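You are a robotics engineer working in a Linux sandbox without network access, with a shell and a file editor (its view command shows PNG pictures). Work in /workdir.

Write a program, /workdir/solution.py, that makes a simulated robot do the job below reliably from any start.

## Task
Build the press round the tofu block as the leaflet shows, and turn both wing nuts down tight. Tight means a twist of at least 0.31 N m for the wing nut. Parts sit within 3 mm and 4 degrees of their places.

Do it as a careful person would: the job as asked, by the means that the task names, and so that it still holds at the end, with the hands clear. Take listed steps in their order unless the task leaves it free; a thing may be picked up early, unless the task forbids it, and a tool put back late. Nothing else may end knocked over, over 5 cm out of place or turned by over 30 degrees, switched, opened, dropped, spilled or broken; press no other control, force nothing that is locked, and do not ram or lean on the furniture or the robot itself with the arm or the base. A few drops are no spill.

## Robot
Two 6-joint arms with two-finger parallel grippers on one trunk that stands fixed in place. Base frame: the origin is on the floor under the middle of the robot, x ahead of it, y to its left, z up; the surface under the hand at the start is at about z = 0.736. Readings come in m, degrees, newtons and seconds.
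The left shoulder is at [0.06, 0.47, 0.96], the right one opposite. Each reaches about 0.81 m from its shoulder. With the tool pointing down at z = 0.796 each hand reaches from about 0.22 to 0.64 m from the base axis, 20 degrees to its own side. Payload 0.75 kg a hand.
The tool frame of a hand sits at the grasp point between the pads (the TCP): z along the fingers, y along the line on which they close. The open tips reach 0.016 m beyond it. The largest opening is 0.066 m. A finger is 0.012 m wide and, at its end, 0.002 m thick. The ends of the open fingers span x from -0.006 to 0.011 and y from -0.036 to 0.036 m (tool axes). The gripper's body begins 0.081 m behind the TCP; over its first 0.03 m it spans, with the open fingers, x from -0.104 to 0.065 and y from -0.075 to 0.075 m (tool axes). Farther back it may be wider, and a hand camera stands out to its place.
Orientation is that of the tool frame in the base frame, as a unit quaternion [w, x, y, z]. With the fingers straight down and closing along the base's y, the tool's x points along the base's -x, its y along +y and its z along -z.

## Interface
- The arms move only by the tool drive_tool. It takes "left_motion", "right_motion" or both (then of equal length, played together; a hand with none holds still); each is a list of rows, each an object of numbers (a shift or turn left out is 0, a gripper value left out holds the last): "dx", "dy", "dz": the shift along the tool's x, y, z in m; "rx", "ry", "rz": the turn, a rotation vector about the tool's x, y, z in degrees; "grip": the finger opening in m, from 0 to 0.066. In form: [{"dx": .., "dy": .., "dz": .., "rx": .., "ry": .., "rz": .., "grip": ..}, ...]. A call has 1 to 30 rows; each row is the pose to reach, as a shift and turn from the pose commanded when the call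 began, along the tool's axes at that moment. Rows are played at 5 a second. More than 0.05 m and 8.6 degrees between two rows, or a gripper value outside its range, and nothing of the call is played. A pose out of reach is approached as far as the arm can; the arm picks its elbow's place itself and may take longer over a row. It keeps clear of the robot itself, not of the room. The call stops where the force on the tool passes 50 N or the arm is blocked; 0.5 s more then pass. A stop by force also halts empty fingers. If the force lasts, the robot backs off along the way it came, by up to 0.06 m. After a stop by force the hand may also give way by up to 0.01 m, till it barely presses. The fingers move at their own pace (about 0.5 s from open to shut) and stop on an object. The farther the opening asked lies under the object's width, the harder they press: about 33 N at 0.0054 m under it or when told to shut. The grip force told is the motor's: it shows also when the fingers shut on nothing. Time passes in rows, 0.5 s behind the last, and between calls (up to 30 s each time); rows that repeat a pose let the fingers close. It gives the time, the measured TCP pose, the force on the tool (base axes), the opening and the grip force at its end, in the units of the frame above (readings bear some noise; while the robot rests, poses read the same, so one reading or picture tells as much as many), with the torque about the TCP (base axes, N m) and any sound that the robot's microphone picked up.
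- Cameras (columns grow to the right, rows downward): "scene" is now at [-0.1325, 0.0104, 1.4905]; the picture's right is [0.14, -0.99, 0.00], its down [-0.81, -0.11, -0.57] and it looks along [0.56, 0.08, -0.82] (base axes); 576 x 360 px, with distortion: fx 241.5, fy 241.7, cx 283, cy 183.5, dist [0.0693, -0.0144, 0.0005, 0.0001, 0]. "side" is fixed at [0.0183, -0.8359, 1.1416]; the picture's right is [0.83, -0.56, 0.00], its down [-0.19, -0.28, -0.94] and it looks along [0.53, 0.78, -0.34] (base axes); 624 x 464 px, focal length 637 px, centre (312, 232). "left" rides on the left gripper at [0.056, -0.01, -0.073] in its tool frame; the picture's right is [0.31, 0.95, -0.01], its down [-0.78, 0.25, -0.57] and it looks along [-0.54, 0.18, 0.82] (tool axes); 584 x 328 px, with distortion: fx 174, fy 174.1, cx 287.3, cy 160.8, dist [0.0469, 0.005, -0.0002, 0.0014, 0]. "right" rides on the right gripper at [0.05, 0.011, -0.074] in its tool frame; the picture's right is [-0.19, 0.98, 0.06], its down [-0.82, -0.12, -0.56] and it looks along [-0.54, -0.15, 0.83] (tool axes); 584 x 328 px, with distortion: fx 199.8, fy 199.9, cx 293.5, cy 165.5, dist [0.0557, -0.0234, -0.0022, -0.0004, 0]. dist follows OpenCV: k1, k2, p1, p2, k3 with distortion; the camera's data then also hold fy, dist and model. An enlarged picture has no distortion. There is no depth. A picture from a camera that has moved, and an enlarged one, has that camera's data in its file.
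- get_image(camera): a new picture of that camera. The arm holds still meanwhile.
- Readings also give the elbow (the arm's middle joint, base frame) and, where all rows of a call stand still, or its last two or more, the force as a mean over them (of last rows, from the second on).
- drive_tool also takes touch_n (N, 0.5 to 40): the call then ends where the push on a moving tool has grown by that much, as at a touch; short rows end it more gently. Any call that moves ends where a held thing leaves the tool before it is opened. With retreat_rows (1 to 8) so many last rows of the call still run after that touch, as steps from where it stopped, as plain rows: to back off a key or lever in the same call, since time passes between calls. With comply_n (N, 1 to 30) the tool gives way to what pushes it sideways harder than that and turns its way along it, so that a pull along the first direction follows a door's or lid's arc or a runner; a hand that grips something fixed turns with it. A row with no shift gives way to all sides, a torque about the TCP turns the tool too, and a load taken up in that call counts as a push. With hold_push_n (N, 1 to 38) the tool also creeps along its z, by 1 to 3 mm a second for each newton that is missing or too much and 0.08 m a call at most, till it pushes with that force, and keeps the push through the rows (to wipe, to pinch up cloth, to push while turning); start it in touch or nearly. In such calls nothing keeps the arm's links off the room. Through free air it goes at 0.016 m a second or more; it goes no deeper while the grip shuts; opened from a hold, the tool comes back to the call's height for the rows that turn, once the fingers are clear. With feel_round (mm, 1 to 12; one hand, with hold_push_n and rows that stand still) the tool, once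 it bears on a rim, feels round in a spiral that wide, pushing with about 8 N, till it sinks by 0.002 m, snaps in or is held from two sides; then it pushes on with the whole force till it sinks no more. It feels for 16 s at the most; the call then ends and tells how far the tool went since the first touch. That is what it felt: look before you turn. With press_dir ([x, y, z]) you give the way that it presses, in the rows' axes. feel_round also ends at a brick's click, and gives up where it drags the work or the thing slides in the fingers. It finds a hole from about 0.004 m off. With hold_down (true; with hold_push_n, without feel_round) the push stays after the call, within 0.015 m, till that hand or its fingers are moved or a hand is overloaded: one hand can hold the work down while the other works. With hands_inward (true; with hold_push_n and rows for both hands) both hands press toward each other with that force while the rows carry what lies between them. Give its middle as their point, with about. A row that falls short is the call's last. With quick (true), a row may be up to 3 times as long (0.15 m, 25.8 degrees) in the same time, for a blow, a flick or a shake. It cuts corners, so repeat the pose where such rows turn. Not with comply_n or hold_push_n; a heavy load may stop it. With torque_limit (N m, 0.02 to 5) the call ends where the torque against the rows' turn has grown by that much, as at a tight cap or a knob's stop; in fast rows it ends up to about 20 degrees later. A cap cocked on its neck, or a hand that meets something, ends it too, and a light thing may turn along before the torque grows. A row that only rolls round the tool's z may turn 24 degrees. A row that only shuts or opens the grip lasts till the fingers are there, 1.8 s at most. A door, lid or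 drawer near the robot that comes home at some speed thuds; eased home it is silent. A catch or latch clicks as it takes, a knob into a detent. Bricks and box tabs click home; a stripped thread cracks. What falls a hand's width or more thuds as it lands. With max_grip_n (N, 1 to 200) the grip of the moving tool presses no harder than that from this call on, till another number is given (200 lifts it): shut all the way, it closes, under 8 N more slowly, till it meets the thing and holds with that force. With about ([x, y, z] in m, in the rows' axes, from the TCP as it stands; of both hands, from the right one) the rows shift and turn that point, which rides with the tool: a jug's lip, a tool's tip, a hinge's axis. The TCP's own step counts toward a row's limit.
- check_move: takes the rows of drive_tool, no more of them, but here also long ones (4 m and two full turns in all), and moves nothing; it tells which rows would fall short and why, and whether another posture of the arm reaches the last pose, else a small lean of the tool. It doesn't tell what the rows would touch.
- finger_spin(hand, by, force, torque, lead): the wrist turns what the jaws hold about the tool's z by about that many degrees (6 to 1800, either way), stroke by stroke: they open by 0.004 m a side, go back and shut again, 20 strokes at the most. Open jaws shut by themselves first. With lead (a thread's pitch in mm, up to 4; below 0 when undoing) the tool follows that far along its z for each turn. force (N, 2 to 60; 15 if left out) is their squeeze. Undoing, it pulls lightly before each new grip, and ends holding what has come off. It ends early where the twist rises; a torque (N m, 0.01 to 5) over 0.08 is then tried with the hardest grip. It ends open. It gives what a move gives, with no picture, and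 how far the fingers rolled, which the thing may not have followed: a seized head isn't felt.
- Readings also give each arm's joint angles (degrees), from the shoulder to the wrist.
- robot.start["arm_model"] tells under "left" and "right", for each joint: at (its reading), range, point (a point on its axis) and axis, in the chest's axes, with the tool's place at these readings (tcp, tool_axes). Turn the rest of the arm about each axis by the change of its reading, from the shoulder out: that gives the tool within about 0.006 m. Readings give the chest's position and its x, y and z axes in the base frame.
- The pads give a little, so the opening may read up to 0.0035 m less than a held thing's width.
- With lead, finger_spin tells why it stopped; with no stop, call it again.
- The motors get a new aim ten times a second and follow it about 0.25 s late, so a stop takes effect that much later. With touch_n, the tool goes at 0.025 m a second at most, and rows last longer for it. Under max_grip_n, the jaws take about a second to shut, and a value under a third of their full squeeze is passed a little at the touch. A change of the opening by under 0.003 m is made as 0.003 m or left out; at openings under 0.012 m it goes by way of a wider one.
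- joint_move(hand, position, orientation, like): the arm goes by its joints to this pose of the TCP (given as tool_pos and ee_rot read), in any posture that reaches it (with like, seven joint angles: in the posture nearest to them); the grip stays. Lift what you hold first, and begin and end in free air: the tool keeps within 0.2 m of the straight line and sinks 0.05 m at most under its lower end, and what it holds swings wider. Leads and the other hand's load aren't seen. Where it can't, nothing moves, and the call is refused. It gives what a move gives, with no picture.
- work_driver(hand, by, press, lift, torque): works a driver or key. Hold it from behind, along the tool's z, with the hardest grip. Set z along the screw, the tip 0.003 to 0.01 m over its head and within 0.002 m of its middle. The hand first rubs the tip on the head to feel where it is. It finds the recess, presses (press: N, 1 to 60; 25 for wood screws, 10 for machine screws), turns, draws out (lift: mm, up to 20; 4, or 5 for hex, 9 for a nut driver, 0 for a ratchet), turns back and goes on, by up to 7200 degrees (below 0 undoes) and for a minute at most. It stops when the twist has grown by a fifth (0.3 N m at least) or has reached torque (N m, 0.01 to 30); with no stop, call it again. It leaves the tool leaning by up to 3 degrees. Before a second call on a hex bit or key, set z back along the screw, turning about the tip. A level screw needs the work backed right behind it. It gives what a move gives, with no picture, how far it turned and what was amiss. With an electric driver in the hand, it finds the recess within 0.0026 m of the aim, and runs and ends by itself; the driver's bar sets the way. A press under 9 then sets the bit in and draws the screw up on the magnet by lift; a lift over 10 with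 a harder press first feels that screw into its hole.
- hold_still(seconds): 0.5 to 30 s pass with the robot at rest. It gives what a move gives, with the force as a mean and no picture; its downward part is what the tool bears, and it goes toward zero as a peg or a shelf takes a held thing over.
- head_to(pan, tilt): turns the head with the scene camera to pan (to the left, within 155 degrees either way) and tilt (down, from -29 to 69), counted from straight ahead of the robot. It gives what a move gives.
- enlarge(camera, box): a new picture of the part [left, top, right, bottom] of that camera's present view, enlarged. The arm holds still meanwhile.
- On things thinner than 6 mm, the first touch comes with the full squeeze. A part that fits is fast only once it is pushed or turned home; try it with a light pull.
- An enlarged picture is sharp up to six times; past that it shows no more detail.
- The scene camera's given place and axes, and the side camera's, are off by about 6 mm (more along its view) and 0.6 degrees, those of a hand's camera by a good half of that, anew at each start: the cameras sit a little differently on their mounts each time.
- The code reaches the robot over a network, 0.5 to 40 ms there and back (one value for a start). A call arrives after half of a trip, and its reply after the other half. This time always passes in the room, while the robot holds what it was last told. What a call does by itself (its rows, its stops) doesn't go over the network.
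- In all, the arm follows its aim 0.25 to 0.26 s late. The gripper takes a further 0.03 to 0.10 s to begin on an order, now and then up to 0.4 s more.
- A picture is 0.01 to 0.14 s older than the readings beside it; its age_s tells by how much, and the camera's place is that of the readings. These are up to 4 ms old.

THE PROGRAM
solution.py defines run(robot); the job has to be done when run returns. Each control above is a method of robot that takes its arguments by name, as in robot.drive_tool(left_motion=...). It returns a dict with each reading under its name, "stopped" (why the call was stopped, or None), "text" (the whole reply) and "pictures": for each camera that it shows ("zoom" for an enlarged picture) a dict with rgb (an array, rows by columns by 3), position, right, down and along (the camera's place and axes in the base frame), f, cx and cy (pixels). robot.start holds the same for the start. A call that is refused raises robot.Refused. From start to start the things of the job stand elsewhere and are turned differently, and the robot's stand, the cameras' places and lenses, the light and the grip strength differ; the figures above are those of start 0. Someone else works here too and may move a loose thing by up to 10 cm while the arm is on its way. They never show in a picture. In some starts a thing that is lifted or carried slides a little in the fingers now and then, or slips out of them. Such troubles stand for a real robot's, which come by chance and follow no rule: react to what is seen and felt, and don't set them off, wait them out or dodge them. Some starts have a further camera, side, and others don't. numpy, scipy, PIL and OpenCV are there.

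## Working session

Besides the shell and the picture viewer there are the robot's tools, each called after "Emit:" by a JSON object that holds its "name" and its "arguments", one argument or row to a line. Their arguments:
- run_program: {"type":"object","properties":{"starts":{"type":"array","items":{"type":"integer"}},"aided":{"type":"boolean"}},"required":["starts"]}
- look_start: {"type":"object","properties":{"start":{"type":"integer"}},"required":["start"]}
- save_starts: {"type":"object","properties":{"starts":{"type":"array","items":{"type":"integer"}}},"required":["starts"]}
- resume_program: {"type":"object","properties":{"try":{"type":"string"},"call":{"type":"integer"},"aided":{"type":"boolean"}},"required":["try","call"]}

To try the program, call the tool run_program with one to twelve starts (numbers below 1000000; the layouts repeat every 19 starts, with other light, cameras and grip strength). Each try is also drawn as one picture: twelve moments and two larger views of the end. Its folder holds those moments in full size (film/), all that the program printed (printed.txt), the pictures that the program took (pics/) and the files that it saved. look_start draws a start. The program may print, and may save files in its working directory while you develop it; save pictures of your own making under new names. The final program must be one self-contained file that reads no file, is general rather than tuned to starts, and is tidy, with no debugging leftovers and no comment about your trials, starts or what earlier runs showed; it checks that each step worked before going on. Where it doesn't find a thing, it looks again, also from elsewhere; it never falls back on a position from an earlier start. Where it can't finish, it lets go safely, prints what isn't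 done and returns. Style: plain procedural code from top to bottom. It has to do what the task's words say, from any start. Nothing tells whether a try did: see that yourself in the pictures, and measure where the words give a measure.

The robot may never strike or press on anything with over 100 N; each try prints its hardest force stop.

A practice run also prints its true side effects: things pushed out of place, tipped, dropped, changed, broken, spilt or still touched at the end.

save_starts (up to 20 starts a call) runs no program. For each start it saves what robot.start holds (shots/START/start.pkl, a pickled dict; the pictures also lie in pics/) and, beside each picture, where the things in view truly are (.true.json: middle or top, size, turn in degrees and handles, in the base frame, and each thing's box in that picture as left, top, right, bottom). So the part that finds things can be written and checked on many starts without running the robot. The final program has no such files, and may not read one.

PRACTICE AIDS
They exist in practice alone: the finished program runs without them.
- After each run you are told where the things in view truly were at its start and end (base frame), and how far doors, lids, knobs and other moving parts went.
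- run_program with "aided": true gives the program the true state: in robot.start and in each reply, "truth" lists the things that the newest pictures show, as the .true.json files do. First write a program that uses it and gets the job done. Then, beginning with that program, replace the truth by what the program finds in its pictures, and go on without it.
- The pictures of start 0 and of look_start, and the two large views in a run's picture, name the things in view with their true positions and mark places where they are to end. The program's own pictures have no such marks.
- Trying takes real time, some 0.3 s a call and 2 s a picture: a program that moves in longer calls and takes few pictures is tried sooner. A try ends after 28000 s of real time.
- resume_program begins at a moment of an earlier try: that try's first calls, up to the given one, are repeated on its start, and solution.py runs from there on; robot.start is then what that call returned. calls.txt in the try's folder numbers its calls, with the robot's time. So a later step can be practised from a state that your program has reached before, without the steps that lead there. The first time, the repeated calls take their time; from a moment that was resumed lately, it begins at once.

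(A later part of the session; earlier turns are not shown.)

```bash
cd /workdir && cat src/f_motion.py src/n_run.py; cat ed.py
```

```text
# ---------------------------------------------------------------- moving the arms
# A joint comes to rest short of its command, by an amount that depends on the way it went. The command leads by that.

SIDES = ("left", "right")
OPEN, HOVER = 0.066, 0.035
WEIGHTS = {"tofu": 2.5, "plate": 0.8, "bar": 0.8, "wide side": 0.5, "wide end": 0.3, "narrow side": 0.25}


def new_arm(start, side):
    model = start["arm_model"][side]
    chest = shift(start["chest position"])
    chest[:3, :3] = np.transpose(start["chest axes"])
    tool = shift(model["tcp"])
    tool[:3, :3] = Rotation.from_matrix(np.transpose(model["tool_axes"])).as_matrix()
    arm = dict(side=side, shoulder=carry_points(chest, model["point"][1]), error=0 * ERROR_SPREAD,
               doubt=np.diag(ERROR_SPREAD ** 2), mount=inverse(chest @ tool) @ camera_pose(start["pictures"][side]),
               grey=table_grey(start["pictures"][side]), learned=np.zeros((2, 6)), grip=OPEN, held=None)
    note_readings(arm, start)
    return arm


def note_readings(arm, reply):
    side = arm["side"]
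    arm["angles"] = reply[side + "_joint angles"]
    sense = -1 if side == "left" else 1
    joints = np.delete(arm["angles"], 2) * [sense, 1, 1, sense, 1, sense] * DEG
    frames = arm_frames(arm, joints)
    place = frames[-1, :3, 3]
    rates = np.cross(np.einsum("nij,nj->ni", frames[:-1, :3, :3], JOINT_AXES), place - frames[:-1, :3, 3]).T
    arm["joints"] = joints + np.linalg.pinv(rates) @ (reply[side + "_tool_pos"] - place)
    arm["opening"] = reply[side + "_width"]
    arm["twist"] = float(frames[-1, :3, 2] @ reply[side + "_ft_torque"])


def leads(arm, joints):
    """By how much the command must lead each joint when it falls (first row) and when it grows (second row)."""
    forearm = FOREARM * np.sin(joints[1] + joints[2])
    radius = UPPER_ARM * np.sin(joints[1] + UPPER_ARM_LEAN) + forearm
    usual = [[-0.3, -4.2 * radius, -3.3 * forearm, -0.07, -0.3, -0.2], [0.3, -0.45, -0.1, 0.07, -0.15, 0.2]]
    weight = WEIGHTS.get(arm["held"]["kind"], 0) if arm["held"] else 0
    return (usual - 0.4 * weight * np.r_[0, radius, forearm, 0, 0, 0]) * DEG + arm["learned"]


def take_command(cell, arm):
    """Commands the arm to stay where it is, so that its command is known."""
    arm["command"] = arm["joints"] + leads(arm, arm["joints"]).mean(0)
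    pose = arm_frames(arm, arm["command"])[-1]
    orientation = np.roll(Rotation.from_matrix(pose[:3, :3]).as_quat(), 1)
    try:
        note_readings(arm, cell["robot"].joint_move(hand=arm["side"], position=pose[:3, 3].tolist(),
                                                    orientation=orientation.tolist(), like=arm["angles"]))
    except cell["robot"].Refused:
        arm["command"] = arm["joints"]


def play(cell, tracks, **options):
    """Plays rows of joint commands, given as (arm, rows) for one arm or both. Rows that are too long are split."""
    tracks = [(arm, np.r_[[arm["command"]], commands]) for arm, commands in tracks]
    marks = np.r_[0, np.cumsum(np.ceil(np.max([row_counts(arm, commands, 0.048) for arm, commands in tracks], 0)))]
    for first in range(1, int(marks[-1]) + 1, 30):
        motions = {}
        for arm, commands in tracks:
            origin = inverse(arm_frames(arm, arm["command"])[-1])
            motions[arm["side"] + "_motion"] = rows = []
            for command in interpolate(np.arange(first, marks[-1] + 1)[:30], marks, commands):
                step = origin @ arm_frames(arm, command)[-1]
                values = np.r_[step[:3, 3], turn_vector(step) / DEG, arm["grip"]]
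                rows.append(dict(zip(("dx", "dy", "dz", "rx", "ry", "rz", "grip"), values.tolist())))
                arm["command"] = command
        reply = cell["robot"].drive_tool(**motions, **options)
        for arm in cell["arms"]:
            note_readings(arm, reply)
        if reply["stopped"] or "out of reach" in reply["text"]:
            for arm in cell["arms"]:
                take_command(cell, arm)
            raise Failed(reply["stopped"] or "a hand could not reach its aim")


def row_counts(arm, path, pace):
    """How many rows each leg of a joint path takes at so many metres a row. A hand that only rolls may go faster."""
    poses = [arm_frames(arm, joints)[-1] for joints in path]
    steps = np.array([difference(a, b) for a, b in zip(poses, poses[1:])])
    fastest = 7.5 * DEG + 0.2 * pace if np.ptp(path[:, :5], axis=0).any() else 20 * DEG
    turns = np.linalg.norm(steps[:, 3:], axis=1) / min(fastest, pace / 0.12)
    return np.maximum(np.linalg.norm(steps[:, :3], axis=1) / pace, turns) + 1e-6


def follow(cell, paths, pace, learn=True):
    """Moves through joint readings, given as (arm, path) for one arm or both, easing in and out."""
    legs = len(paths[0][1])
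    marks = np.linspace(0, legs, legs * int(np.ceil(16 / legs)) + 1)
    fine = [interpolate(marks, np.arange(legs + 1), np.r_[[arm["joints"]], path]) for arm, path in paths]
    counts = np.max([row_counts(arm, path, pace) for (arm, _), path in zip(paths, fine)], 0)
    rows = int(counts.sum() + 3)
    speeds = np.minimum(np.minimum(np.arange(rows), np.arange(rows)[::-1]) + 1, 3)
    progress = np.r_[0, np.cumsum(speeds)] / speeds.sum() * counts.sum()
    tracks, ways = [], []
    for (arm, _), path in zip(paths, fine):
        aims = interpolate(progress, np.r_[0, np.cumsum(counts)], path)
        commands, way = [arm["command"]], np.zeros(6)
        for before, aim in zip(aims, aims[1:]):
            way = np.where(abs(aim - before) > 1e-7, np.sign(aim - before), way)
            commands.append(np.where(way == 0, commands[-1], aim + np.choose(way > 0, leads(arm, aim))))
        tracks.append((arm, commands[1:] + commands[-1:] * 2))
        ways.append(way)
    play(cell, tracks)
    if learn:
        for (arm, _), path, way in zip(paths, fine, ways):
            short = np.clip(path[-1] - arm["joints"], -DEG, DEG) * (way != 0)
            gain = 0.3 + np.r_[0.4, 0.4, 0.3, 0, 0, 0.15] * [way < 0, way > 0]
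            arm["learned"] = np.clip(arm["learned"] + gain * short, -2 * DEG, 2 * DEG)


def straight_path(arm, goal):
    pose = hand_pose(arm)
    path = joints_for(arm, np.array([between(pose, goal, share) for share in np.linspace(0, 1, 9)[1:]]))
    path[:, 5] = np.unwrap(np.r_[arm["joints"][5], path[:, 5]])[1:]
    return np.clip(path, LOWEST - 0.7 * DEG, HIGHEST + 0.7 * DEG)


def move_straight(cell, arm, goal, pace):
    follow(cell, [(arm, straight_path(arm, goal))], pace)


def rise(cell, arm):
    move_straight(cell, arm, shift(Z * HOVER) @ hand_pose(arm), 8 * MM)


def set_grip(cell, arm, opening, force=200):
    """Moves the fingers. A gentle squeeze is built up slowly, which takes some seconds."""
    arm["grip"] = float(np.clip(opening, 0, OPEN))
    for limit in [5] * 4 * (force < 10) + [force] * (3 if force < 10 else 1):
        play(cell, [(arm, [arm["command"]] * 4)], max_grip_n=limit)
        print('      grip', arm["opening"] / MM, cell["robot"].last[arm["side"] + "_gripper_force"]) if force < 10 else None


def weighed_misses(pose, goal, points):
    """How far points that ride with the tool are from their goals; height and slant count less than the rest."""
    shifts = (carry_points(goal, points) - carry_points(pose, points)) * [1, 1, 0.3]
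    return np.r_[shifts.ravel() / np.sqrt(len(points)), 0.02 * difference(pose, goal)[3:]]


def step_to(cell, arm, goal, points, in_air=True, press=0.0):
    """A short, exact move of points that ride with the tool. Stiff joints stay still where the wrist can make up.

    press is how much farther down the shoulder alone is sent.
    """
    joints = joints_for(arm, goal)
    joints[5] = arm["joints"][5] + wrap(joints[5] - arm["joints"][5])
    limited = np.clip(joints, LOWEST - 0.7 * DEG, HIGHEST + 0.7 * DEG)
    still = abs(limited - arm["joints"]) < np.r_[(0.15, 0, 0.7) if in_air else (0.4, 0, 1.5), 0, 0, 0] * DEG
    free = ~still & (limited == joints)
    joints = np.where(still, arm["joints"], limited)
    misses = [weighed_misses(true_pose(arm, joints + 1e-5 * way), goal, points) for way in np.eye(7, 6)]
    joints[free] += np.linalg.lstsq((misses[6] - np.array(misses[:6])[free]).T / 1e-5, misses[6])[0]
    joints[1] += press / length((goal[:3, 3] - arm["shoulder"])[:2])
    if abs(joints[1] - arm["joints"][1]) < 0.07 * DEG:
        joints[1] = arm["joints"][1]
    follow(cell, [(arm, [joints])], 4 * MM, in_air)


def level_misses(arm, goal, points, change=0):
    return (carry_points(goal, points) - carry_points(true_pose(arm, arm["joints"] + change), points))[:, :2]


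def steer(cell, arm, goal, points, keep, radius=0.0):
    """Brings points that ride with the tool over their goals by the wrist alone, by way of a circle if it has a radius.

    keep is the share of the joints' strain that is kept up against friction. With none, the wrist goes slack while
    the arm presses on.
    """
    misses = np.array([level_misses(arm, goal, points, 1e-5 * way).ravel() for way in np.eye(7, 6)[3:]])
    circle = np.r_[ring_ways(10 if radius else 1) * radius, np.zeros((2, 3))][:, :2]
    changes = (misses[3] + np.tile(circle, len(points))) @ np.linalg.pinv((misses[3] - misses[:3]) / 1e-5, 0.05)
    strain = np.clip(arm["command"] - arm["joints"], -DEG, DEG)
    eased = arm["joints"] + keep * strain + (1 - keep) * leads(arm, arm["joints"]).mean(0)
    play(cell, [(arm, np.r_[(eased if keep else arm["command"])[:3], eased[3:]] + np.c_[0 * changes, changes])])


def centre(cell, arm, goal, points, tolerance, keep):
    for _ in range(8):
        print('      centre', difference(goal, hand_pose(arm)) / U6, '%.1f' % (np.linalg.norm(level_misses(arm, goal, points), axis=1).max() / MM))
        if np.linalg.norm(level_misses(arm, goal, points), axis=1).max() < tolerance:
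            return
        steer(cell, arm, goal, points, keep)


def height_over(arm, goal, points):
    return (carry_points(hand_pose(arm), points) - carry_points(goal, points))[:, 2].mean()


def line_up(cell, arm, goal, points, tolerance, in_air=True):
    for _ in range(3):
        step_to(cell, arm, goal, points, in_air)
        if -1.5 * MM < height_over(arm, goal, points) < 2.5 * MM:
            break
    centre(cell, arm, goal, points, tolerance, 0.5)


def sink(cell, arm, goal, points, lowest_height=0.5 * MM):
    """Goes down till the points are that high over their goals or meet a light resistance. Gives their height."""
    wanted = height = height_over(arm, goal, points)
    while height > lowest_height and height - wanted < 3 * MM:
        wanted, likely = min(wanted, height + 1.2 * MM) - 2.2 * MM, height - 1.2 * MM
        step_to(cell, arm, shift(Z * likely) @ goal, points, False, likely - wanted)
        height = height_over(arm, goal, points)
        print('      sink %.1f' % (wanted / MM), difference(goal, hand_pose(arm)) / U6)
    return height


# ---------------------------------------------------------------- the whole job

def dish_offset(cell):
    """How far the dish was slid and turned, as a share of what is allowed."""
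    offsets = [offset_from(dish["pose"], dish["home"]) for dish in parts_of(cell, "dish") if "home" in dish]
    return max((max(length(offset[:2]) / 0.05, abs(offset[5]) / (30 * DEG)) for offset in offsets), default=0)


def return_dish(cell):
    cell["dish moves"] += 1
    review(cell)
    dish = parts_of(cell, "dish")[0]
    home = turned_like(dish["home"], dish["pose"])
    x, y, yaw = combinations(*[(-1, -0.5, 0, 0.5, 1)] * 3)
    spots = np.array([twist(offset, home[:3, 3]) @ home for offset in np.c_[x, y, 0 * x, np.outer(yaw, Z) * 12] * 0.02])
    costs = np.where(gaps(dish["shape"], spots, obstacles(cell, dish)) > 4 * MM, x ** 2 + y ** 2 + yaw ** 2, np.inf)
    plan = staging_plan(cell, [dish], spots @ inverse(dish["pose"]), costs)
    if not np.isfinite(plan["cost"]):
        raise Failed("the dish can't be put back")
    print('DISH', plan['cost'], gd(plan['grip']), difference(plan['spot'], home) / U6)
    stage(cell, plan)


def steps_left(cell):
    """What is not done yet, in its order."""
    done = {"survey": cell["fixtures"], "base": cell["pulled"], **{kind: not free_places(cell, kind) for kind in STEPS},
            "dish": dish_offset(cell) < 0.72 or cell["dish moves"] > 2,
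            "tightening": sum(nut["resisted"] > 1 for nut in built_nuts(cell)) == 2}
    return [step for step in done if not done[step]]


def do_step(cell, step, failures):
    if step == "survey":
        survey(cell, (0, 12, -12)[failures % 3])
    elif step == "base":
        pull_base(cell)
    elif step == "dish":
        return_dish(cell)
    elif step == "tightening":
        tighten_nuts(cell)
    else:
        build_in(cell, step)


def free_hand(cell, arm):
    """Stands the load somewhere safe if there still is one, and opens the fingers."""
    part = arm["held"]
    if part and not among(part, cell["built"]) and part["kind"] != "dish":
        set_grip(cell, arm, 0, grip_force(part))
        if arm["opening"] < 2 * MM:
            arm["held"] = None
        else:
            move_straight(cell, arm, shift(Z * 0.02) @ hand_pose(arm), 5 * MM)
            see_load(cell, arm, 3)
            put_away(cell, arm, part["pose"])
    if any(length(centre_of(nut) - hand_pose(arm)[:3, 3]) < 0.025 for nut in built_nuts(cell)):
        set_grip(cell, arm, OPEN)
        rise(cell, arm)
    elif arm["held"] or arm["grip"] == 0:
        let_go(cell, arm)


def recover(cell):
    """Frees the hands and looks at everything anew. The part that was last handled is searched for afresh."""
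    for arm in cell["arms"]:
        free_hand(cell, arm)
    for part, pose in cell.pop("last grips", ()):
        cell["failed grips"].append((part["kind"], pose))
        if part["kind"] != "dish" and not among(part, cell["built"]):
            forget_part(cell, part)
    review(cell)
    inspect(cell)


def withdraw(cell, arm):
    """Frees the hand and takes it away from the work."""
    for _ in range(3):
        try:
            free_hand(cell, arm)
            park(cell, *(other for other in cell["arms"] if other is not arm))
            return
        except (Failed, cell["robot"].Refused) as trouble:
            print(f"Trouble in letting go: {trouble}.")


def report(cell):
    faults = steps_left(cell) + [f"the {part['kind']} is {astray(cell, part, 0) / MM:.0f} mm off its place"
                                 for part in cell["built"] if astray(cell, part, 0) > 3 * MM]
    faults += ["the dish is not back in its place"] * int(dish_offset(cell) > 1)
    print(f"Not done: {', '.join(faults)}." if faults else "The press is built and both nuts are tight.")


def new_cell(robot):
    """All that is known about the robot and the things on the table."""
    return {"robot": robot, "arms": [new_arm(robot.start, side) for side in SIDES], "parts": [], "built": [],
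            "fixtures": [], "failed grips": [], "pulled": False, "rebuilt": False, "dish moves": 0}


def run(robot):
    """Does step after step. Where one fails, it frees the hands, looks at everything anew and goes on from there."""
    cell, failures = new_cell(robot), 0
    for _ in range(70):
        try:
            if failures and "survey" not in steps_left(cell):
                recover(cell)
            do_step(cell, steps_left(cell)[0], failures)
            failures = 0
        except (Failed, robot.Refused) as trouble:
            print(f"Trouble: {trouble}.")
            failures += 1
        if failures > 5 or not steps_left(cell):
            break
    for arm in cell["arms"]:
        withdraw(cell, arm)
    report(cell)


def sub(f,a,b,n=1):
    import glob
    f=glob.glob('/workdir/src/'+f+'*')[0] if len(f)==1 else f
    s=open(f).read(); assert a in s,(f,a); assert n==0 or s.count(a)==1,(f,a,s.count(a)); open(f,'w').write(s.replace(a,b))
def func(f,name,new):
    import glob,re
    f=glob.glob('/workdir/src/'+f+'*')[0] if len(f)==1 else f
    s=open(f).read(); m=re.search(r'^def %s\(.*?\n(?=\n\n|\n?\Z)'%name,s,re.S|re.M); assert m,(f,name)
    open(f,'w').write(s[:m.start()]+new.strip('\n')+'\n'+s[m.end():] if new else s[:m.start()]+s[m.end()+2:])
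```

```bash
cd /workdir && cat src/k_build.py
```

```text
# ---------------------------------------------------------------- building the press

# In the leaflet's order: a part's places on the base (x, y, z in mm, and its turn), how far above them it starts to
# engage, and the boards that it has to line up with.
STEPS = {"tofu": ([(0, 0, BED, 0)], 0, ()),
         "narrow side": ([(0, y, DECK, 0) for y in (0.35 - SIDE_Y, SIDE_Y - 0.35)], 0, ()),
         "wide end": ([(x, 0, DECK, 90) for x in (-END_X, END_X)], 20, ("narrow side",)),
         "wide side": ([(0, y, DECK + 20, 0) for y in (-SIDE_Y, SIDE_Y)], 20, ("wide end",)),
         "narrow end": ([(x, 0, DECK + 40, 90) for x in (-END_X, END_X)], 20, ("wide side",)),
         "plate": ([(0, 0, BED + TOFU, 0)], 18, ("wide side", "narrow end")),
         "bar": ([(0, 0, BED + TOFU + PLATE, 0)], 40, ()),
         "collar": ([(x, 0, BED + TOFU + PLATE + BAR, 0) for x in (-ROD_X, ROD_X)], 22, ()),
         "nut": ([(x, 0, BED + TOFU + PLATE + BAR + COLLAR, 90) for x in (-ROD_X, ROD_X)], 12, ())}
TOLERANCES = {"tofu": 1.8 * MM, "narrow side": 1.3 * MM, "wide end": 2 * MM, "plate": 1.5 * MM}


def free_places(cell, kind):
    return [place for place in STEPS[kind][0] if all(part["place"] != place for part in cell["built"])]


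def place_pose(cell, place):
    return cell["base"]["pose"] @ level_pose(np.array(place[:3]) * cell["size"], place[3] * DEG)


def seat_pose(cell, kind, place):
    """Where a part is lowered. This follows the boards that are there; the first boards land clear of the bed."""
    seat = shift(outward(cell, place) * 2.3 * MM * (kind == "narrow side")) @ place_pose(cell, place)
    posts = carry_points(cell["base"]["pose"], np.array(box_corners((-END_X, -SIDE_Y, 0), (END_X, SIDE_Y, 0))[::2])
                         * cell["size"]) * [1, 1, 0] + Z * seat[2, 3]
    rates, moves = [], []
    for board in (part for part in cell["built"] if part["kind"] in STEPS[kind][2]):
        own = place_pose(cell, board["place"])
        motion = twist(offset_from(board["pose"], own), own[:3, 3])
        for post in posts:
            on_board, on_seat = (abs(carry_points(inverse(pose), post)[1]) < 5 * MM for pose in (own, seat))
            if on_board and (on_seat or kind == "plate"):
                rates.append(np.c_[X, Y, np.cross(Z, post - seat[:3, 3])][:2])
                moves.append((carry_points(motion, post) - post)[:2])
    if rates:
        x, y, yaw = np.linalg.lstsq(np.concatenate(rates), np.concatenate(moves))[0]
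        seat = twist(np.r_[x, y, 0, 0, 0, yaw], seat[:3, 3]) @ seat
    return seat


def aims_for(cell, kind):
    """The ways in which a part may be put into a free place, each with a cost."""
    turns = [turn(Z * yaw * DEG) for yaw in range(0, 360, 90 if kind == "collar" else 180)]
    return [dict(place=place, turn=yaw, pose=place_pose(cell, place) @ yaw, hover=approach(cell, kind, place)[0, 2])
            for place in free_places(cell, kind) for yaw in turns]


def outward(cell, place):
    return cell["base"]["pose"][:3, :3] @ unit(np.r_[place[:2], 0])


def approach(cell, kind, place):
    """The shifts from a seat at which a part stops on its way in. The lowest boards come down wide of the tofu."""
    entry = STEPS[kind][1]
    stops = [(52, 9), (entry + 10, 4)] if place[2] == DECK else [(entry + 18, 0), (entry + 9, 0)]
    return np.array(stops + [(entry + 3, 0)]) @ [Z, outward(cell, place)] * cell["size"]


def lower_into(cell, arm, pose, height):
    """Lowers the load to that height over the pose. Where it catches, it is rubbed round, lifted and tried again.

    A wide end is only tried straight, as rubbing would roll the loose boards under it over.
    """
    goal, ends = pose @ inverse(arm["hold"]), load_ends(arm)
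    aim, radius = goal, 0 if arm["held"]["kind"] == "wide end" else 1.2 * MM
    for way in [0 * X] * 3 + [X, -X, Y, -Y, 0 * X] * (radius > 0):
        caught = sink(cell, arm, aim, ends, height + 0.5 * MM)
        if caught < height + 2.5 * MM:
            return True
        steer(cell, arm, goal, ends, 0, radius)
        print('      rub', difference(goal, hand_pose(arm)) / U6)
        if height_over(arm, goal, ends) > caught - 1.5 * MM:
            aim = shift(way * radius) @ goal
            line_up(cell, arm, shift(Z * (caught + 2.5 * MM)) @ aim, ends, 0.8 * MM, False)
    return False


def best_aim(cell, arm, width):
    part = arm["held"]
    aims = aims_for(cell, part["kind"])
    costs = place_costs(cell, arm, part, aims, inverse(arm["hold"])[None], width)[:, 0]
    if not np.isfinite(costs.min()):
        raise Failed(f"the {part['kind']} sits badly in the fingers")
    if part["kind"] == "nut":
        costs += [0.5 * joints_for(arm, aim["pose"] @ inverse(arm["hold"]))[5] for aim in aims]
    print('   aim', aims[costs.argmin()]['place'], costs.min())
    return aims[costs.argmin()]


def bring_over(cell, arm, aim, stops):
    """Takes the load to one stop over its seat after the other, by sight."""
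    for stop in stops:
        check_load(cell, arm)
        seat = seat_pose(cell, arm["held"]["kind"], aim["place"]) @ aim["turn"]
        line_up(cell, arm, shift(stop) @ seat @ inverse(arm["hold"]), load_ends(arm),
                0.7 * MM + 0.15 * length(stop - stops[-1]))
    return seat


def press_view(cell):
    return scene_view(cell, carry_points(cell["base"]["pose"], 1.1 * cell["base"]["shape"]["corners"]))


def check_seat(cell, arm, part):
    """Checks that the part sits down in its place. Where the hand's camera doubts that, the head's one decides."""
    seen = look(cell, arm, part, np.r_[[1.5 * MM] * 3, 2 * DEG, DEG, DEG], part["pose"][:3, :3])
    seat = turned_like(place_pose(cell, part["place"]), part["pose"])
    offset = difference(seat, part["pose"])
    print('   PLACED', part["kind"], offset / U6)
    if seen and carry_points(part["pose"], part_ends(part))[:, 2].max() < seat[2, 3] + 3 * MM and length(offset[:3]) < 0.015:
        part["pose"] = twist(offset * [1, 1, 0, 0, 0, 1], seat[:3, 3]) @ seat
        return
    park(cell)
    doubted, part["pose"] = part["pose"], seat
    if not refit(cell, [press_view(cell)], [part], MM, DEG) or part["match"] < 0.85 or astray(cell, part) > 2.5 * MM:
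        part["pose"] = doubted
        raise Failed(f"the {part['kind']} does not sit down in its place")


def settle(cell, arm, place):
    """Slides the load, which rests on its seat, exactly into its place and lets go."""
    part = arm["held"]
    if part["kind"] in TOLERANCES and see_load(cell, arm):
        goal = turned_like(place_pose(cell, place), part["pose"]) @ inverse(arm["hold"])
        if abs(level_misses(arm, goal, load_ends(arm))).max() > 3.5 * MM:
            step_to(cell, arm, goal, load_ends(arm), False)
        centre(cell, arm, goal, load_ends(arm), 0.45 * TOLERANCES[part["kind"]], 1)
    let_go(cell, arm, 0.055)
    part["place"] = place
    check_seat(cell, arm, part)


def seat_part(cell, arm, aim, seat):
    """Lowers the load into the seat, draws it to the true place once it has engaged, and sets it down there.

    What the rods guide is let go just before it touches, so that it doesn't drag the plate along.
    """
    kind = arm["held"]["kind"]
    if STEPS[kind][2]:
        if not lower_into(cell, arm, seat, 5.5 * MM):
            return False
        seat = place_pose(cell, aim["place"]) @ aim["turn"]
        centre(cell, arm, seat @ inverse(arm["hold"]), load_ends(arm), 1.2 * MM, 0.5)
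    if not lower_into(cell, arm, seat, 2 * MM * (kind in ("bar", "collar"))):
        return False
    settle(cell, arm, aim["place"])
    return True


def put_in(cell, arm, grip):
    part = arm["held"]
    aim = best_aim(cell, arm, grip["width"])
    stops = approach(cell, part["kind"], aim["place"])
    travel(cell, arm, joints_for(arm, shift(stops[0]) @ aim["pose"] @ inverse(arm["hold"])))
    for _ in range(3 if part["kind"] == "nut" else 2):
        seat = bring_over(cell, arm, aim, stops[1:])
        if start_nut(cell, arm, aim) if part["kind"] == "nut" else seat_part(cell, arm, aim, seat):
            cell["built"].append(part)
            return
    raise Failed(f"the {part['kind']} does not go into its place")


def astray(cell, part, ends=1.0):
    """How far a built part is from its place, at that share of the way from its middle to its farther end."""
    seat, points = turned_like(place_pose(cell, part["place"]), part["pose"]), ends * part_ends(part)
    return np.linalg.norm(carry_points(part["pose"], points) - carry_points(seat, points), axis=1).max()


def unbuild(cell, part):
    """Counts the part and all that rests on it as not built. Tells whether that can be, which a nut on top forbids."""
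    later = list(STEPS)[list(STEPS).index(part["kind"]) + 1:]
    on_top = [other for other in cell["built"] if other["kind"] in later
              and (part["kind"] != "collar" or other["place"][0] == part["place"][0])]
    free = all(other["kind"] != "nut" for other in on_top)
    cell["built"] = [other for other in cell["built"] if not (free and among(other, on_top + [part]))]
    return free


def measure_press(cell):
    """Measures the press part by part. Gives the views by which it did."""
    views, press = [press_view(cell)], press_parts(cell)
    if not refit(cell, views, press, 2 * MM, 1.5 * DEG):
        raise Failed("the press is not where it was")
    freedoms = [sliding(part, 0.7 * MM, 0.6 * DEG) for part in press if not covered(cell, part)]
    fit(views, press, freedoms, loose_parts(cell))
    return views


def inspect(cell):
    """Measures the press with the arms away. A part that has left its place is looked for."""
    park(cell)
    views = measure_press(cell)
    for part in [part for part in cell["built"][::-1] if part["match"] < 0.8 and part["seen"] > 40]:
        faint = part["match"] < 0.5 and part["kind"] != "nut"
        print('  DOUBT', part['kind'], part['match'], part['seen'])
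        if not refit(cell, views, [part], 2 * MM, 1.5 * DEG) and faint and unbuild(cell, part):
            forget_part(cell, part)
            raise Failed(f"the {part['kind']} has left its place")


def best_grip(cell, part, which):
    """The best plan for taking the part where it is by a grip with that property."""
    grips, plans = grips_on(cell, part), []
    for arm in cell["arms"]:
        options = pick_options(cell, arm, part, subset(grips, grips[which]))
        plans += [dict(cost=cost, arm=arm, grip=subset(options, 0)) for cost in options["cost"][:1]]
    return cheapest(plans)


def straighten(cell):
    """Measures the press, and sets right the lowest parts for as long as nothing holds them in their places.

    If the tofu has shifted under the upper boards, these are taken off again, once.
    """
    for lap in range(4):
        inspect(cell)
        print('  INSPECT', *['%s %.2f %s' % (p['kind'][::7], p['match'], (offset_from(p['pose'], place_pose(cell, p['place'])) / U6)[[0, 1, 5]]) for p in cell['built']])
        if 5 < len(cell["built"]) < 10 and astray(cell, cell["built"][0]) > 2.9 * MM and not cell["rebuilt"]:
            cell.update(rebuilt=True, built=cell["built"][:5])
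            clear_press(cell)
        count = len(cell["built"])
        movable = cell["built"][:3 if count < 5 else int(count == 5)] + cell["built"][9:] * (count == 10)
        strays = [part for part in movable if astray(cell, part) > TOLERANCES[part["kind"]] * (1 + 0.2 * lap)]
        plan = best_grip(cell, strays[0], "placing") if strays else dict(cost=np.inf)
        if not np.isfinite(plan["cost"]):
            return
        print('ADJUST', strays[0]['kind'], '%.1f' % plan['cost'], plan['arm']['side'], gd(plan['grip']))
        take_hold(cell, plan["arm"], strays[0], plan["grip"], grip_force(strays[0]))
        settle(cell, plan["arm"], strays[0]["place"])


def clear_press(cell):
    """Takes off whatever lies on the press without being in a place, from the top down."""
    for part in sorted(loose_parts(cell), key=lambda part: -centre_of(part)[2]):
        if centre_of(part)[2] > TABLE + DECK * MM and gaps(part["shape"], [part["pose"]], press_parts(cell))[0] < 0.025:
            plan = best_grip(cell, part, "balanced")
            if not np.isfinite(plan["cost"]):
                raise Failed(f"the {part['kind']} can't be taken off the press")
            print('CLEAR', part['kind'], '%.1f' % plan['cost'], plan['arm']['side'], gd(plan['grip']))
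            pick_up(cell, plan["arm"], part, plan["grip"])
            put_away(cell, plan["arm"], part["pose"])


def build_in(cell, kind):
    clear_press(cell)
    straighten(cell)
    park(cell)
    cell["press view"] = press_view(cell)
    for _ in range(7):
        aims = aims_for(cell, kind)
        plan = cheapest(plan_transfer(cell, part, aims) for part in loose_parts(cell) if part["kind"] == kind)
        if not np.isfinite(plan["cost"]):
            raise Failed(f"no {kind} is found where a hand can take it")
        print('PLAN', plan['part']['kind'], '%.1f' % plan['cost'], plan['arm']['side'], gd(plan['grip']) if 'grip' in plan else 'DRAG', (plan['slide'], difference(plan['part']['pose'], plan['spot']) / U6) if 'spot' in plan else '')
        if "drag" in plan:
            drag(cell, plan)
        elif "spot" in plan:
            stage(cell, plan)
        elif fallen(plan["part"]):
            stage(cell, dict(plan, spot=plan["part"]["pose"], slide=False))
        else:
            pick_up(cell, plan["arm"], plan["part"], plan["grip"])
            put_in(cell, plan["arm"], plan["grip"])
            return
    raise Failed(f"the {kind} could not be brought within reach")
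```

```bash
cd /workdir && cat src/g_look.py
```

```text
# ---------------------------------------------------------------- looking

PART_COUNTS = {"tofu": 1, "wide side": 2, "plate": 1, "narrow side": 2, "bar": 1, "wide end": 2, "narrow end": 2,
               "collar": 2, "nut": 2}
REVERSIBLE = ("tofu", "wide side", "wide end", "bar", "collar")
UPPER_ARM_SHAPE, FOREARM_SHAPE = box_shape((-35, -45, 0), (95, 45, 335)), box_shape((-32, -35, -310), (32, 35, 25))


def hand_body(arm, margin=1.5 * MM):
    return dict(shape=gripper_shape(arm["opening"], arm["mount"][:3, 3]), pose=hand_pose(arm), margin=margin)


def finger_body(arm):
    body = hand_body(arm, 0.8 * MM)
    body["shape"]["solids"] = body["shape"]["solids"][:4]
    return body


def arm_bodies(cell):
    bodies = []
    for arm in cell["arms"]:
        frames = twist(arm["error"][WHOLE], MIDDLE) @ arm_frames(arm, arm["joints"])
        bodies += [hand_body(arm, 3 * MM), dict(shape=UPPER_ARM_SHAPE, pose=frames[1]),
                   dict(shape=FOREARM_SHAPE, pose=frames[3])]
    return bodies


def enlarged(cell, name, pose, points):
    """An enlarged picture in which that camera, at that pose, shows these points."""
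    picture = cell["robot"].start["pictures"][name]
    whole = np.array(picture["rgb"].shape[1::-1])
    pixels = project(dict(pose=pose, f=picture["f"], centre=(picture["cx"], picture["cy"])), points)[0]
    size = whole * np.clip((np.ptp(pixels, axis=0) / whole).max(), 1 / 6, 0.98)
    corner = np.clip((pixels.min(0) + pixels.max(0) - size) / 2, 0, whole - size)
    return cell["robot"].enlarge(camera=name, box=np.r_[corner, corner + size].astype(int).tolist())["pictures"]["zoom"]


def scene_view(cell, points):
    pose = cell["scene"]["pose"]
    return make_view(enlarged(cell, "scene", pose, points), cell["scene"]["grey"], pose, arm_bodies(cell), cell["parts"])


def hand_view(cell, arm, points=None):
    side, pose = arm["side"], hand_pose(arm) @ arm["mount"]
    if points is None:
        picture = cell["robot"].get_image(camera=side)["pictures"][side]
    else:
        picture = enlarged(cell, side, pose, points)
    return dict(make_view(picture, arm["grey"], pose, [finger_body(arm)], cell["parts"]), joints=arm["joints"])


def table_views(cell):
    return [scene_view(cell, box_corners((NEAR, y - 0.3, TABLE), (FAR, y + 0.3, TABLE + 0.03))) for y in (-0.3, 0, 0.3)]


def fit_hand(arm, own_views, other_views, bodies, freedoms, others=()):
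    """A fit in which the hand may be elsewhere than thought. Gives the tool's pose and the doubt about it."""
    joints = own_views[0]["joints"]
    tool = dict(pose=true_pose(arm, joints))
    riders = [tool] + [body for body in bodies if body is arm["held"]]
    for view in own_views:
        view["pose"], view["hiding"][0]["pose"] = tool["pose"] @ arm["mount"], tool["pose"]
        riders += [view, view["hiding"][0]]
    effects = error_effects(arm, joints)
    free = freedom(riders, tool["pose"][:3, 3], effects @ arm["doubt"] @ effects.T)
    fit(own_views + other_views, bodies, [free] + freedoms, others)
    return tool["pose"], free["doubt"]


def resize(cell, size):
    cell.update(size=size, shapes=part_shapes(size))
    for part in cell["parts"]:
        part["shape"] = cell["shapes"][part["kind"]]


def find_base(cell, views):
    """Finds the base; how far off it seems tells the size of all the parts."""
    eye = cell["scene"]["pose"][:3, 3]
    found = []
    for size in np.arange(0.93, 1.14, 0.05) * MM:
        for base in search(views[1:2], part_shapes(size)["base"], 0, [], 1):
            fit(views, [base], [freedom([base], base["pose"][:3, 3], [0.02, 0.01, 0.02, 0, 0, DEG])])
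            factor = (eye[2] - TABLE) / (eye[2] - base["pose"][2, 3])
            base["pose"][:3, 3] = eye + (base["pose"][:3, 3] - eye) * factor
            found.append(dict(base, kind="base", size=size * factor))
    cell["base"] = max(found, key=lambda base: base["match"], default=dict(match=0))
    if cell["base"]["match"] < 0.7:
        raise Failed("the base was not found")
    cell["parts"] = [cell["base"]]
    resize(cell, cell["base"]["size"])


def missing_kinds(cell):
    return [kind for kind, count in PART_COUNTS.items() for _ in range(count - len(parts_of(cell, kind)))]


def standing_height(kind):
    return DISH_FLOOR * MM if kind == "tofu" else 0


def find_standing_parts(cell, views):
    for kind in missing_kinds(cell):
        found = search(views, cell["shapes"][kind], standing_height(kind), cell["parts"], 6)
        if found and found[0]["match"] > 0.86:
            cell["parts"].append(dict(found[0], kind=kind))
        if not found or found[0]["match"] < 0.9: print('  search', kind, [('%.2f' % f['match'], (f['pose'][:3, 3] / MM).round()) for f in found[:2]])


def find_dish(cell):
    """Finds the dish under the tofu, and its size, unless it shows better where it was."""
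    tofu, known = parts_of(cell, "tofu")[0], parts_of(cell, "dish")
    cell["parts"] = [part for part in cell["parts"] if not among(part, known)]
    view = scene_view(cell, centre_of(tofu) + ring_ways(8) * 0.11)
    pose = level_pose(np.r_[centre_of(tofu)[:2], TABLE], yaw_of(tofu["pose"]))
    dishes = [dict(kind="dish", shape=finished(dish_shape(), size * MM), pose=pose) for size in np.arange(0.93, 1.13, 0.02)]
    for dish in dishes:
        fit([view], [dish], [sliding(dish, 8 * MM, 5 * DEG)], cell["parts"])
    print('  dish', [round(d['match'], 2) for d in known + dishes])
    cell["parts"].append(max(known + dishes, key=lambda dish: dish["match"]))
    cell["parts"][-1].update({"home": dish["home"] for dish in known if "home" in dish})


def parts_of(cell, kind):
    return [part for part in cell["parts"] if part["kind"] == kind]


def forget_part(cell, part):
    cell["parts"] = [other for other in cell["parts"] if other is not part]


def press_parts(cell):
    return [cell["base"]] + cell["built"]


def loose_parts(cell):
    return [part for part in cell["parts"] if not among(part, press_parts(cell))]


def covered(cell, part):
    """Whether this is the tofu under the plate, of which too little shows to measure it."""
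    return part["kind"] == "tofu" and not free_places(cell, "plate")


def lookout_joints(arm):
    """High poses from which a hand's camera sees its side of the table."""
    side = np.sign(arm["shoulder"][1])
    poses = []
    for x, y, tilt, aside, spin in ((0.42, 0.33, 0, 0, -130), (0.58, 0.33, 15, 15, -60), (0.52, 0.18, 20, -20, 0),
                                    (0.42, 0.08, 25, 15, 70), (0.36, 0.17, 0, -10, 140)):
        bearing = np.arctan2(side * y - arm["shoulder"][1], x - arm["shoulder"][0])
        poses.append(level_pose((x, side * y, TABLE + 0.21), bearing) @ turn(np.r_[aside, -tilt, 0] * DEG)
                     @ turn(Y * np.pi) @ turn(-Z * side * spin * DEG))
    return joints_for(arm, np.array(poses))


def relearn(arm, sightings, stretch):
    forget_error(arm, slice(None))
    forget_error(arm, STRETCH, stretch)
    for view, free in sightings:
        tool = view["pose"] @ inverse(arm["mount"])
        learn_error(arm, view["joints"], tool, free["doubt"])
        forget_error(arm, LOCAL)


def calibrate(cell, scene_views):
    """Finds where the cameras truly sit, how the arms err, and how large the parts truly are."""
    parts, sightings = cell["parts"], []
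    for arm in cell["arms"]:
        views = []
        for joints in lookout_joints(arm):
            follow(cell, [(arm, [joints])], 0.045)
            views.append(hand_view(cell, arm))
        park(cell)
        on_tool = [dict(view, pose=arm["mount"], hiding=[]) for view in views]
        fit(on_tool, [dict(finger_body(arm), pose=np.eye(4), margin=0)],
            [freedom(on_tool, arm["mount"][:3, 3], [3 * MM] * 3 + [0.25 * DEG] * 3)])
        arm["mount"] = on_tool[0]["pose"]
        good = []
        for least, view in itertools.product((0.7, 0.55, 0.45), views):
            if not among(view, good):
                tool, doubt = fit_hand(arm, [view], [], parts, [])
                if view["match"] > least:
                    learn_error(arm, view["joints"], tool, doubt)
                    forget_error(arm, LOCAL, 4)
                    good.append(view)
        if len(good) < 3:
            raise Failed(f"the {arm['side']} hand's camera did not find the parts")
        sightings.append([(view, freedom([view] + view["hiding"], view["hiding"][0]["pose"][:3, 3],
                                         [2 * MM] * 3 + [0.5 * DEG] * 3)) for view in good])
    head = freedom(scene_views + [cell["scene"]], cell["base"]["pose"][:3, 3], [2 * MM] * 3 + [0.6 * DEG] * 3)
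    fit(scene_views + [view for own in sightings for view, _ in own], parts,
        [head] + [free for own in sightings for _, free in own] + [sliding(part, 2 * MM, 2 * DEG) for part in parts[1:]],
        rounds=4, guess=False)
    for arm, own in zip(cell["arms"], sightings):
        relearn(arm, own, 1)
    factor = 1 / (1 + np.mean([arm["error"][STRETCH] for arm in cell["arms"]]))
    for thing in parts + scene_views + [cell["scene"]] + [view for own in sightings for view, _ in own]:
        thing["pose"] = stretched(thing["pose"], factor)
    resize(cell, cell["size"] * factor)
    for arm, own in zip(cell["arms"], sightings):
        relearn(arm, own, 0.2)


def survey(cell, pan):
    """Finds the parts and gets to know the robot's errors, with the head turned so many degrees to the left."""
    robot = cell["robot"]
    for arm in cell["arms"]:
        forget_error(arm, slice(None))
        take_command(cell, arm)
    follow(cell, [(arm, [parked_joints(arm)]) for arm in cell["arms"]], 0.045)
    robot.head_to(pan=pan, tilt=50)
    picture = robot.get_image(camera="scene")["pictures"]["scene"]
    cell.update(parts=[], scene=dict(pose=camera_pose(picture), grey=table_grey(picture)))
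    views = table_views(cell)
    find_base(cell, views)
    find_standing_parts(cell, views)
    calibrate(cell, views)
    robot_frame = twist(np.mean([arm["error"][WHOLE] for arm in cell["arms"]], 0), MIDDLE)
    cell["front"] = carry_points(robot_frame, (0.225, 0, TABLE)) * [1, 1, 0] + Z * TABLE
    cell["fixtures"] = [dict(shape=box_shape((-400, -700, 0), corner), pose=shift(cell["front"]))
                        for corner in ((5, 700, 15), (-44, 700, 140))]
    review(cell)


def set_poses(bodies, poses):
    for body, pose in zip(bodies, poses):
        body["pose"] = pose


def wider_and_wider(members):
    """Yields how widely to search. A long part is also tried farther along, since its long edges suit anywhere."""
    yield from (1, 4)
    for slide in (-0.035, 0.035) * int(members[0]["shape"]["span"] > 0.04):
        motion = shift(slide * members[0]["pose"][:3, 0])
        set_poses(members, [motion @ member["pose"] for member in members])
        yield 4


def look(cell, arm, target, spread, axes=np.eye(3), about=None):
    """Fits the hand, the target and the parts round it to new pictures. Tells whether the target was there.

    spread is how far the target is likely to have shifted and turned, along these axes and about that point.
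    """
    middle, base = centre_of(target), cell["base"]
    radius = max(target["shape"]["span"] + 0.03, 0.06)
    frame = middle + ring_ways(8) * radius
    own = [hand_view(cell, arm)] + ([hand_view(cell, arm, middle + ring_ways(8) * 0.045)] if radius < 0.07 else [])
    scene = scene_view(cell, np.r_[frame + Z * 0.02, frame - Z * 0.06])
    near = [part for part in cell["parts"] if length(centre_of(part) - middle) < 0.15 + part["shape"]["span"]]
    press, before = press_parts(cell), [part["pose"] for part in cell["parts"]]
    best, members = dict(match=0.62, poses=before), press if target is base else [target]
    for factor in wider_and_wider(members):
        freedoms = [sliding(part, 0.5 * MM, 0.4 * DEG) for part in near
                    if not (among(part, [target, base]) or covered(cell, part))]
        if target is not base:
            freedoms.append(freedom(press, base["pose"][:3, 3], factor * np.r_[1.5 * MM, 1.5 * MM, 0, 0, 0, 0.6 * DEG]))
        freedoms.append(freedom(members, middle if about is None else about, factor * np.array(spread), axes))
        hand = fit_hand(arm, own, [scene], near, freedoms, [part for part in cell["parts"] if not among(part, near)])
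        if target["seen"] > 12 and target["match"] > best["match"] + (0.05 if factor == 1 else 0.03 + 5 / target["seen"]):
            best = dict(match=target["match"], hand=hand, poses=[
                part["pose"] if part["match"] > 0.6 or among(part, press) else pose
                for part, pose in zip(cell["parts"], before)])
        set_poses(cell["parts"], before)
        if best["match"] > 0.88:
            break
    set_poses(cell["parts"], best["poses"])
    target["match"] = best["match"]
    if "hand" in best:
        learn_error(arm, arm["joints"], *best["hand"])
    return "hand" in best


def refit(cell, views, members, far, angle):
    """Fits parts that slide together, widening the search where needed. Tells whether the first of them was there."""
    lead, before = members[0], [part["pose"] for part in members]
    best = dict(match=0.7, poses=before)
    for factor in wider_and_wider(members):
        fit(views, members, [freedom(members, lead["pose"][:3, 3], factor * np.r_[far, far, 0, 0, 0, angle])],
            [part for part in cell["parts"] if not among(part, members)])
        if lead["match"] > best["match"] + 0.05 or lead["seen"] < 8:
            best = dict(match=lead["match"], poses=[part["pose"] for part in members])
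        set_poses(members, before)
        if best["match"] > 0.9:
            break
    set_poses(members, best["poses"])
    lead["match"] = best["match"]
    return best["poses"] is not before


def find_press_again(cell, views):
    base, press = cell["base"], press_parts(cell)
    for found in search(views, base["shape"], 0, loose_parts(cell), 4):
        motion = turned_like(found["pose"], base["pose"]) @ inverse(base["pose"])
        set_poses(press, [motion @ part["pose"] for part in press])
        if refit(cell, views, press, 3 * MM, 2 * DEG):
            return
    raise Failed("the base was not found")


def viewpoints(cell, arm, spot, count):
    """Joints for poses, well apart, in which the hand points at the spot from some way off and has a free view."""
    poses = pinch_poses(spot, *combinations(range(0, 360, 30), (20, 38, 55), [0], (0, 90, 180, 270))) @ shift(-Z * 0.2)
    hidden = first_hits(spot, (poses @ arm["mount"])[:, :3, 3], cell["parts"])[0] < 1
    costs = hand_costs(arm, poses, OPEN, obstacles(cell), 0.03) + 2 * poses[:, 2, 2] + 5 * hidden
    costs[poses[:, 0, 3] - HAND * poses[:, 0, 2] < 0.2] = np.inf
    chosen = []
    while len(chosen) < count and np.isfinite(costs.min()):
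        chosen.append(poses[costs.argmin()])
        costs += 6 * ramp(np.linalg.norm((poses - chosen[-1])[:, :3, 3], axis=1), 0.2, 0)
    return [joints_for(arm, pose) for pose in chosen]


def views_round(cell, arm, spot, radius, count):
    """Views of all within the radius of that spot, by the hand's camera from so many sides."""
    park(cell, arm)
    arm["grip"], views = OPEN, []
    for joints in viewpoints(cell, arm, spot, count):
        travel(cell, arm, joints)
        view = hand_view(cell, arm)
        tool, doubt = fit_hand(arm, [view], [], cell["parts"], [])
        if view["match"] > 0.7:
            learn_error(arm, arm["joints"], tool, doubt)
        views.append(hand_view(cell, arm, spot + ring_ways(8) * radius))
    return views


def sweep_views(cell, arm):
    """Views by the hand's camera that cover its side of the table."""
    side = np.sign(arm["shoulder"][1])
    return [view for x, y in ((0.52, 0.06), (0.62, 0.35), (0.38, 0.48), (0.34, 0.2))
            for view in views_round(cell, arm, np.r_[x, side * y, TABLE + 0.01], 0.25, 1)]


def with_changes(cell, view):
    return dict(view, changed=changed_pixels(view, cell["press view"])) if "press view" in cell else view


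def likely_spots(cell, shape, views, checked):
    """Up to three new points on the table where the views seem to show this shape, standing or lying.

    Far ones count less, since the leaflet there has pictures of the parts.
    """
    guesses = [guess for view in views for roll in (0, 90 * DEG)
               for guess in level_guesses(view, shape, 0, roll, cell["parts"])]
    spots = []
    for _, pose in sorted(guesses, key=lambda guess: 0.4 * ramp(guess[1][0, 3], 0.74, 0.79) - guess[0]):
        spot = centre_of(dict(shape=shape, pose=pose))
        if all(length(spot - other) > 0.7 * shape["span"] + 0.015 for other in spots + checked):
            spots.append(spot)
    return spots[:3]


def plainest_pose(kind, shape, pose):
    """Of the poses that look alike, the most upright one; a collar's x is level."""
    if kind in REVERSIBLE and pose[2, 2] < 0:
        pose = pose @ turn(X * np.pi, Z * shape["top"] / 2)
    if kind == "collar":
        pose = pose @ turn(Z * np.arctan2(-pose[2, 0], pose[2, 1]))
    standing = level_pose(np.r_[centre_of(dict(shape=shape, pose=pose))[:2], TABLE], yaw_of(pose))
    return standing if abs(carry_points(standing - pose, shape["corners"])).max() < 2 * MM else pose


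def find_near(cell, kind, spot):
    """Looks at that spot from several sides for a part that may lie anyhow. Tells whether it was there."""
    shape, known = cell["shapes"][kind], cell["parts"]
    radius = shape["span"] + 0.05
    park(cell)
    views = [with_changes(cell, scene_view(cell, spot + ring_ways(8) * radius))]
    views += views_round(cell, cell["arms"][int(spot[1] < 0)], spot, radius, 3)
    found = tumbled_search(views, shape, spot, known) + search(views, shape, standing_height(kind), known, 3)
    for part in sorted(found, key=lambda part: -part["merit"]):
        print('  near', kind, '%.2f/%d' % (part["match"], part["seen"]), (centre_of(part) - Z * TABLE) / MM, Rotation.from_matrix(part["pose"][:3, :3]).as_euler('ZYX') / DEG) if part["merit"] == max(p["merit"] for p in found) else None
        if part["match"] > 0.75 and part["seen"] > 30 and gaps(shape, [part["pose"]], known)[0] > -4 * MM:
            cell["parts"].append(dict(part, kind=kind, pose=plainest_pose(kind, shape, part["pose"])))
            return True
    return False


def find_lost(cell, kind):
    """Looks for a part with the head's camera, and then with each hand's."""
    checked = []
    for arm in [None] + cell["arms"]:
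        park(cell)
        views = sweep_views(cell, arm) if arm else [with_changes(cell, view) for view in table_views(cell)]
        spots = likely_spots(cell, cell["shapes"][kind], views, checked)
        if any(find_near(cell, kind, spot) for spot in spots):
            break
        checked += spots
    park(cell)


def review(cell):
    """Looks over the table with the arms away, and finds again whatever is not where it was thought to be."""
    park(cell)
    views, press = table_views(cell), press_parts(cell)
    if not refit(cell, views, press, 2 * MM, 1.5 * DEG):
        find_press_again(cell, views)
    loose = loose_parts(cell)
    before = [part["pose"] for part in loose]
    cell["parts"] = press + [part for part in loose_parts(cell)
                             if refit(cell, views, [part], 3 * MM, 3 * DEG) or part["kind"] == "dish"]
    print('  review', *['%s %.2f %s%s' % (p['kind'], p['match'], (difference(b, p['pose']) / U6)[[0, 1, 5]], '' if among(p, cell['parts']) else ' LOST') for p, b in zip(loose, before) if p['match'] < .88 or length(difference(b, p['pose'])[:3]) > 1.5 * MM])
    dish_known = parts_of(cell, "tofu") and parts_of(cell, "dish")
    for kind in missing_kinds(cell):
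        find_lost(cell, kind)
    if parts_of(cell, "tofu") and not dish_known:
        find_dish(cell)
```

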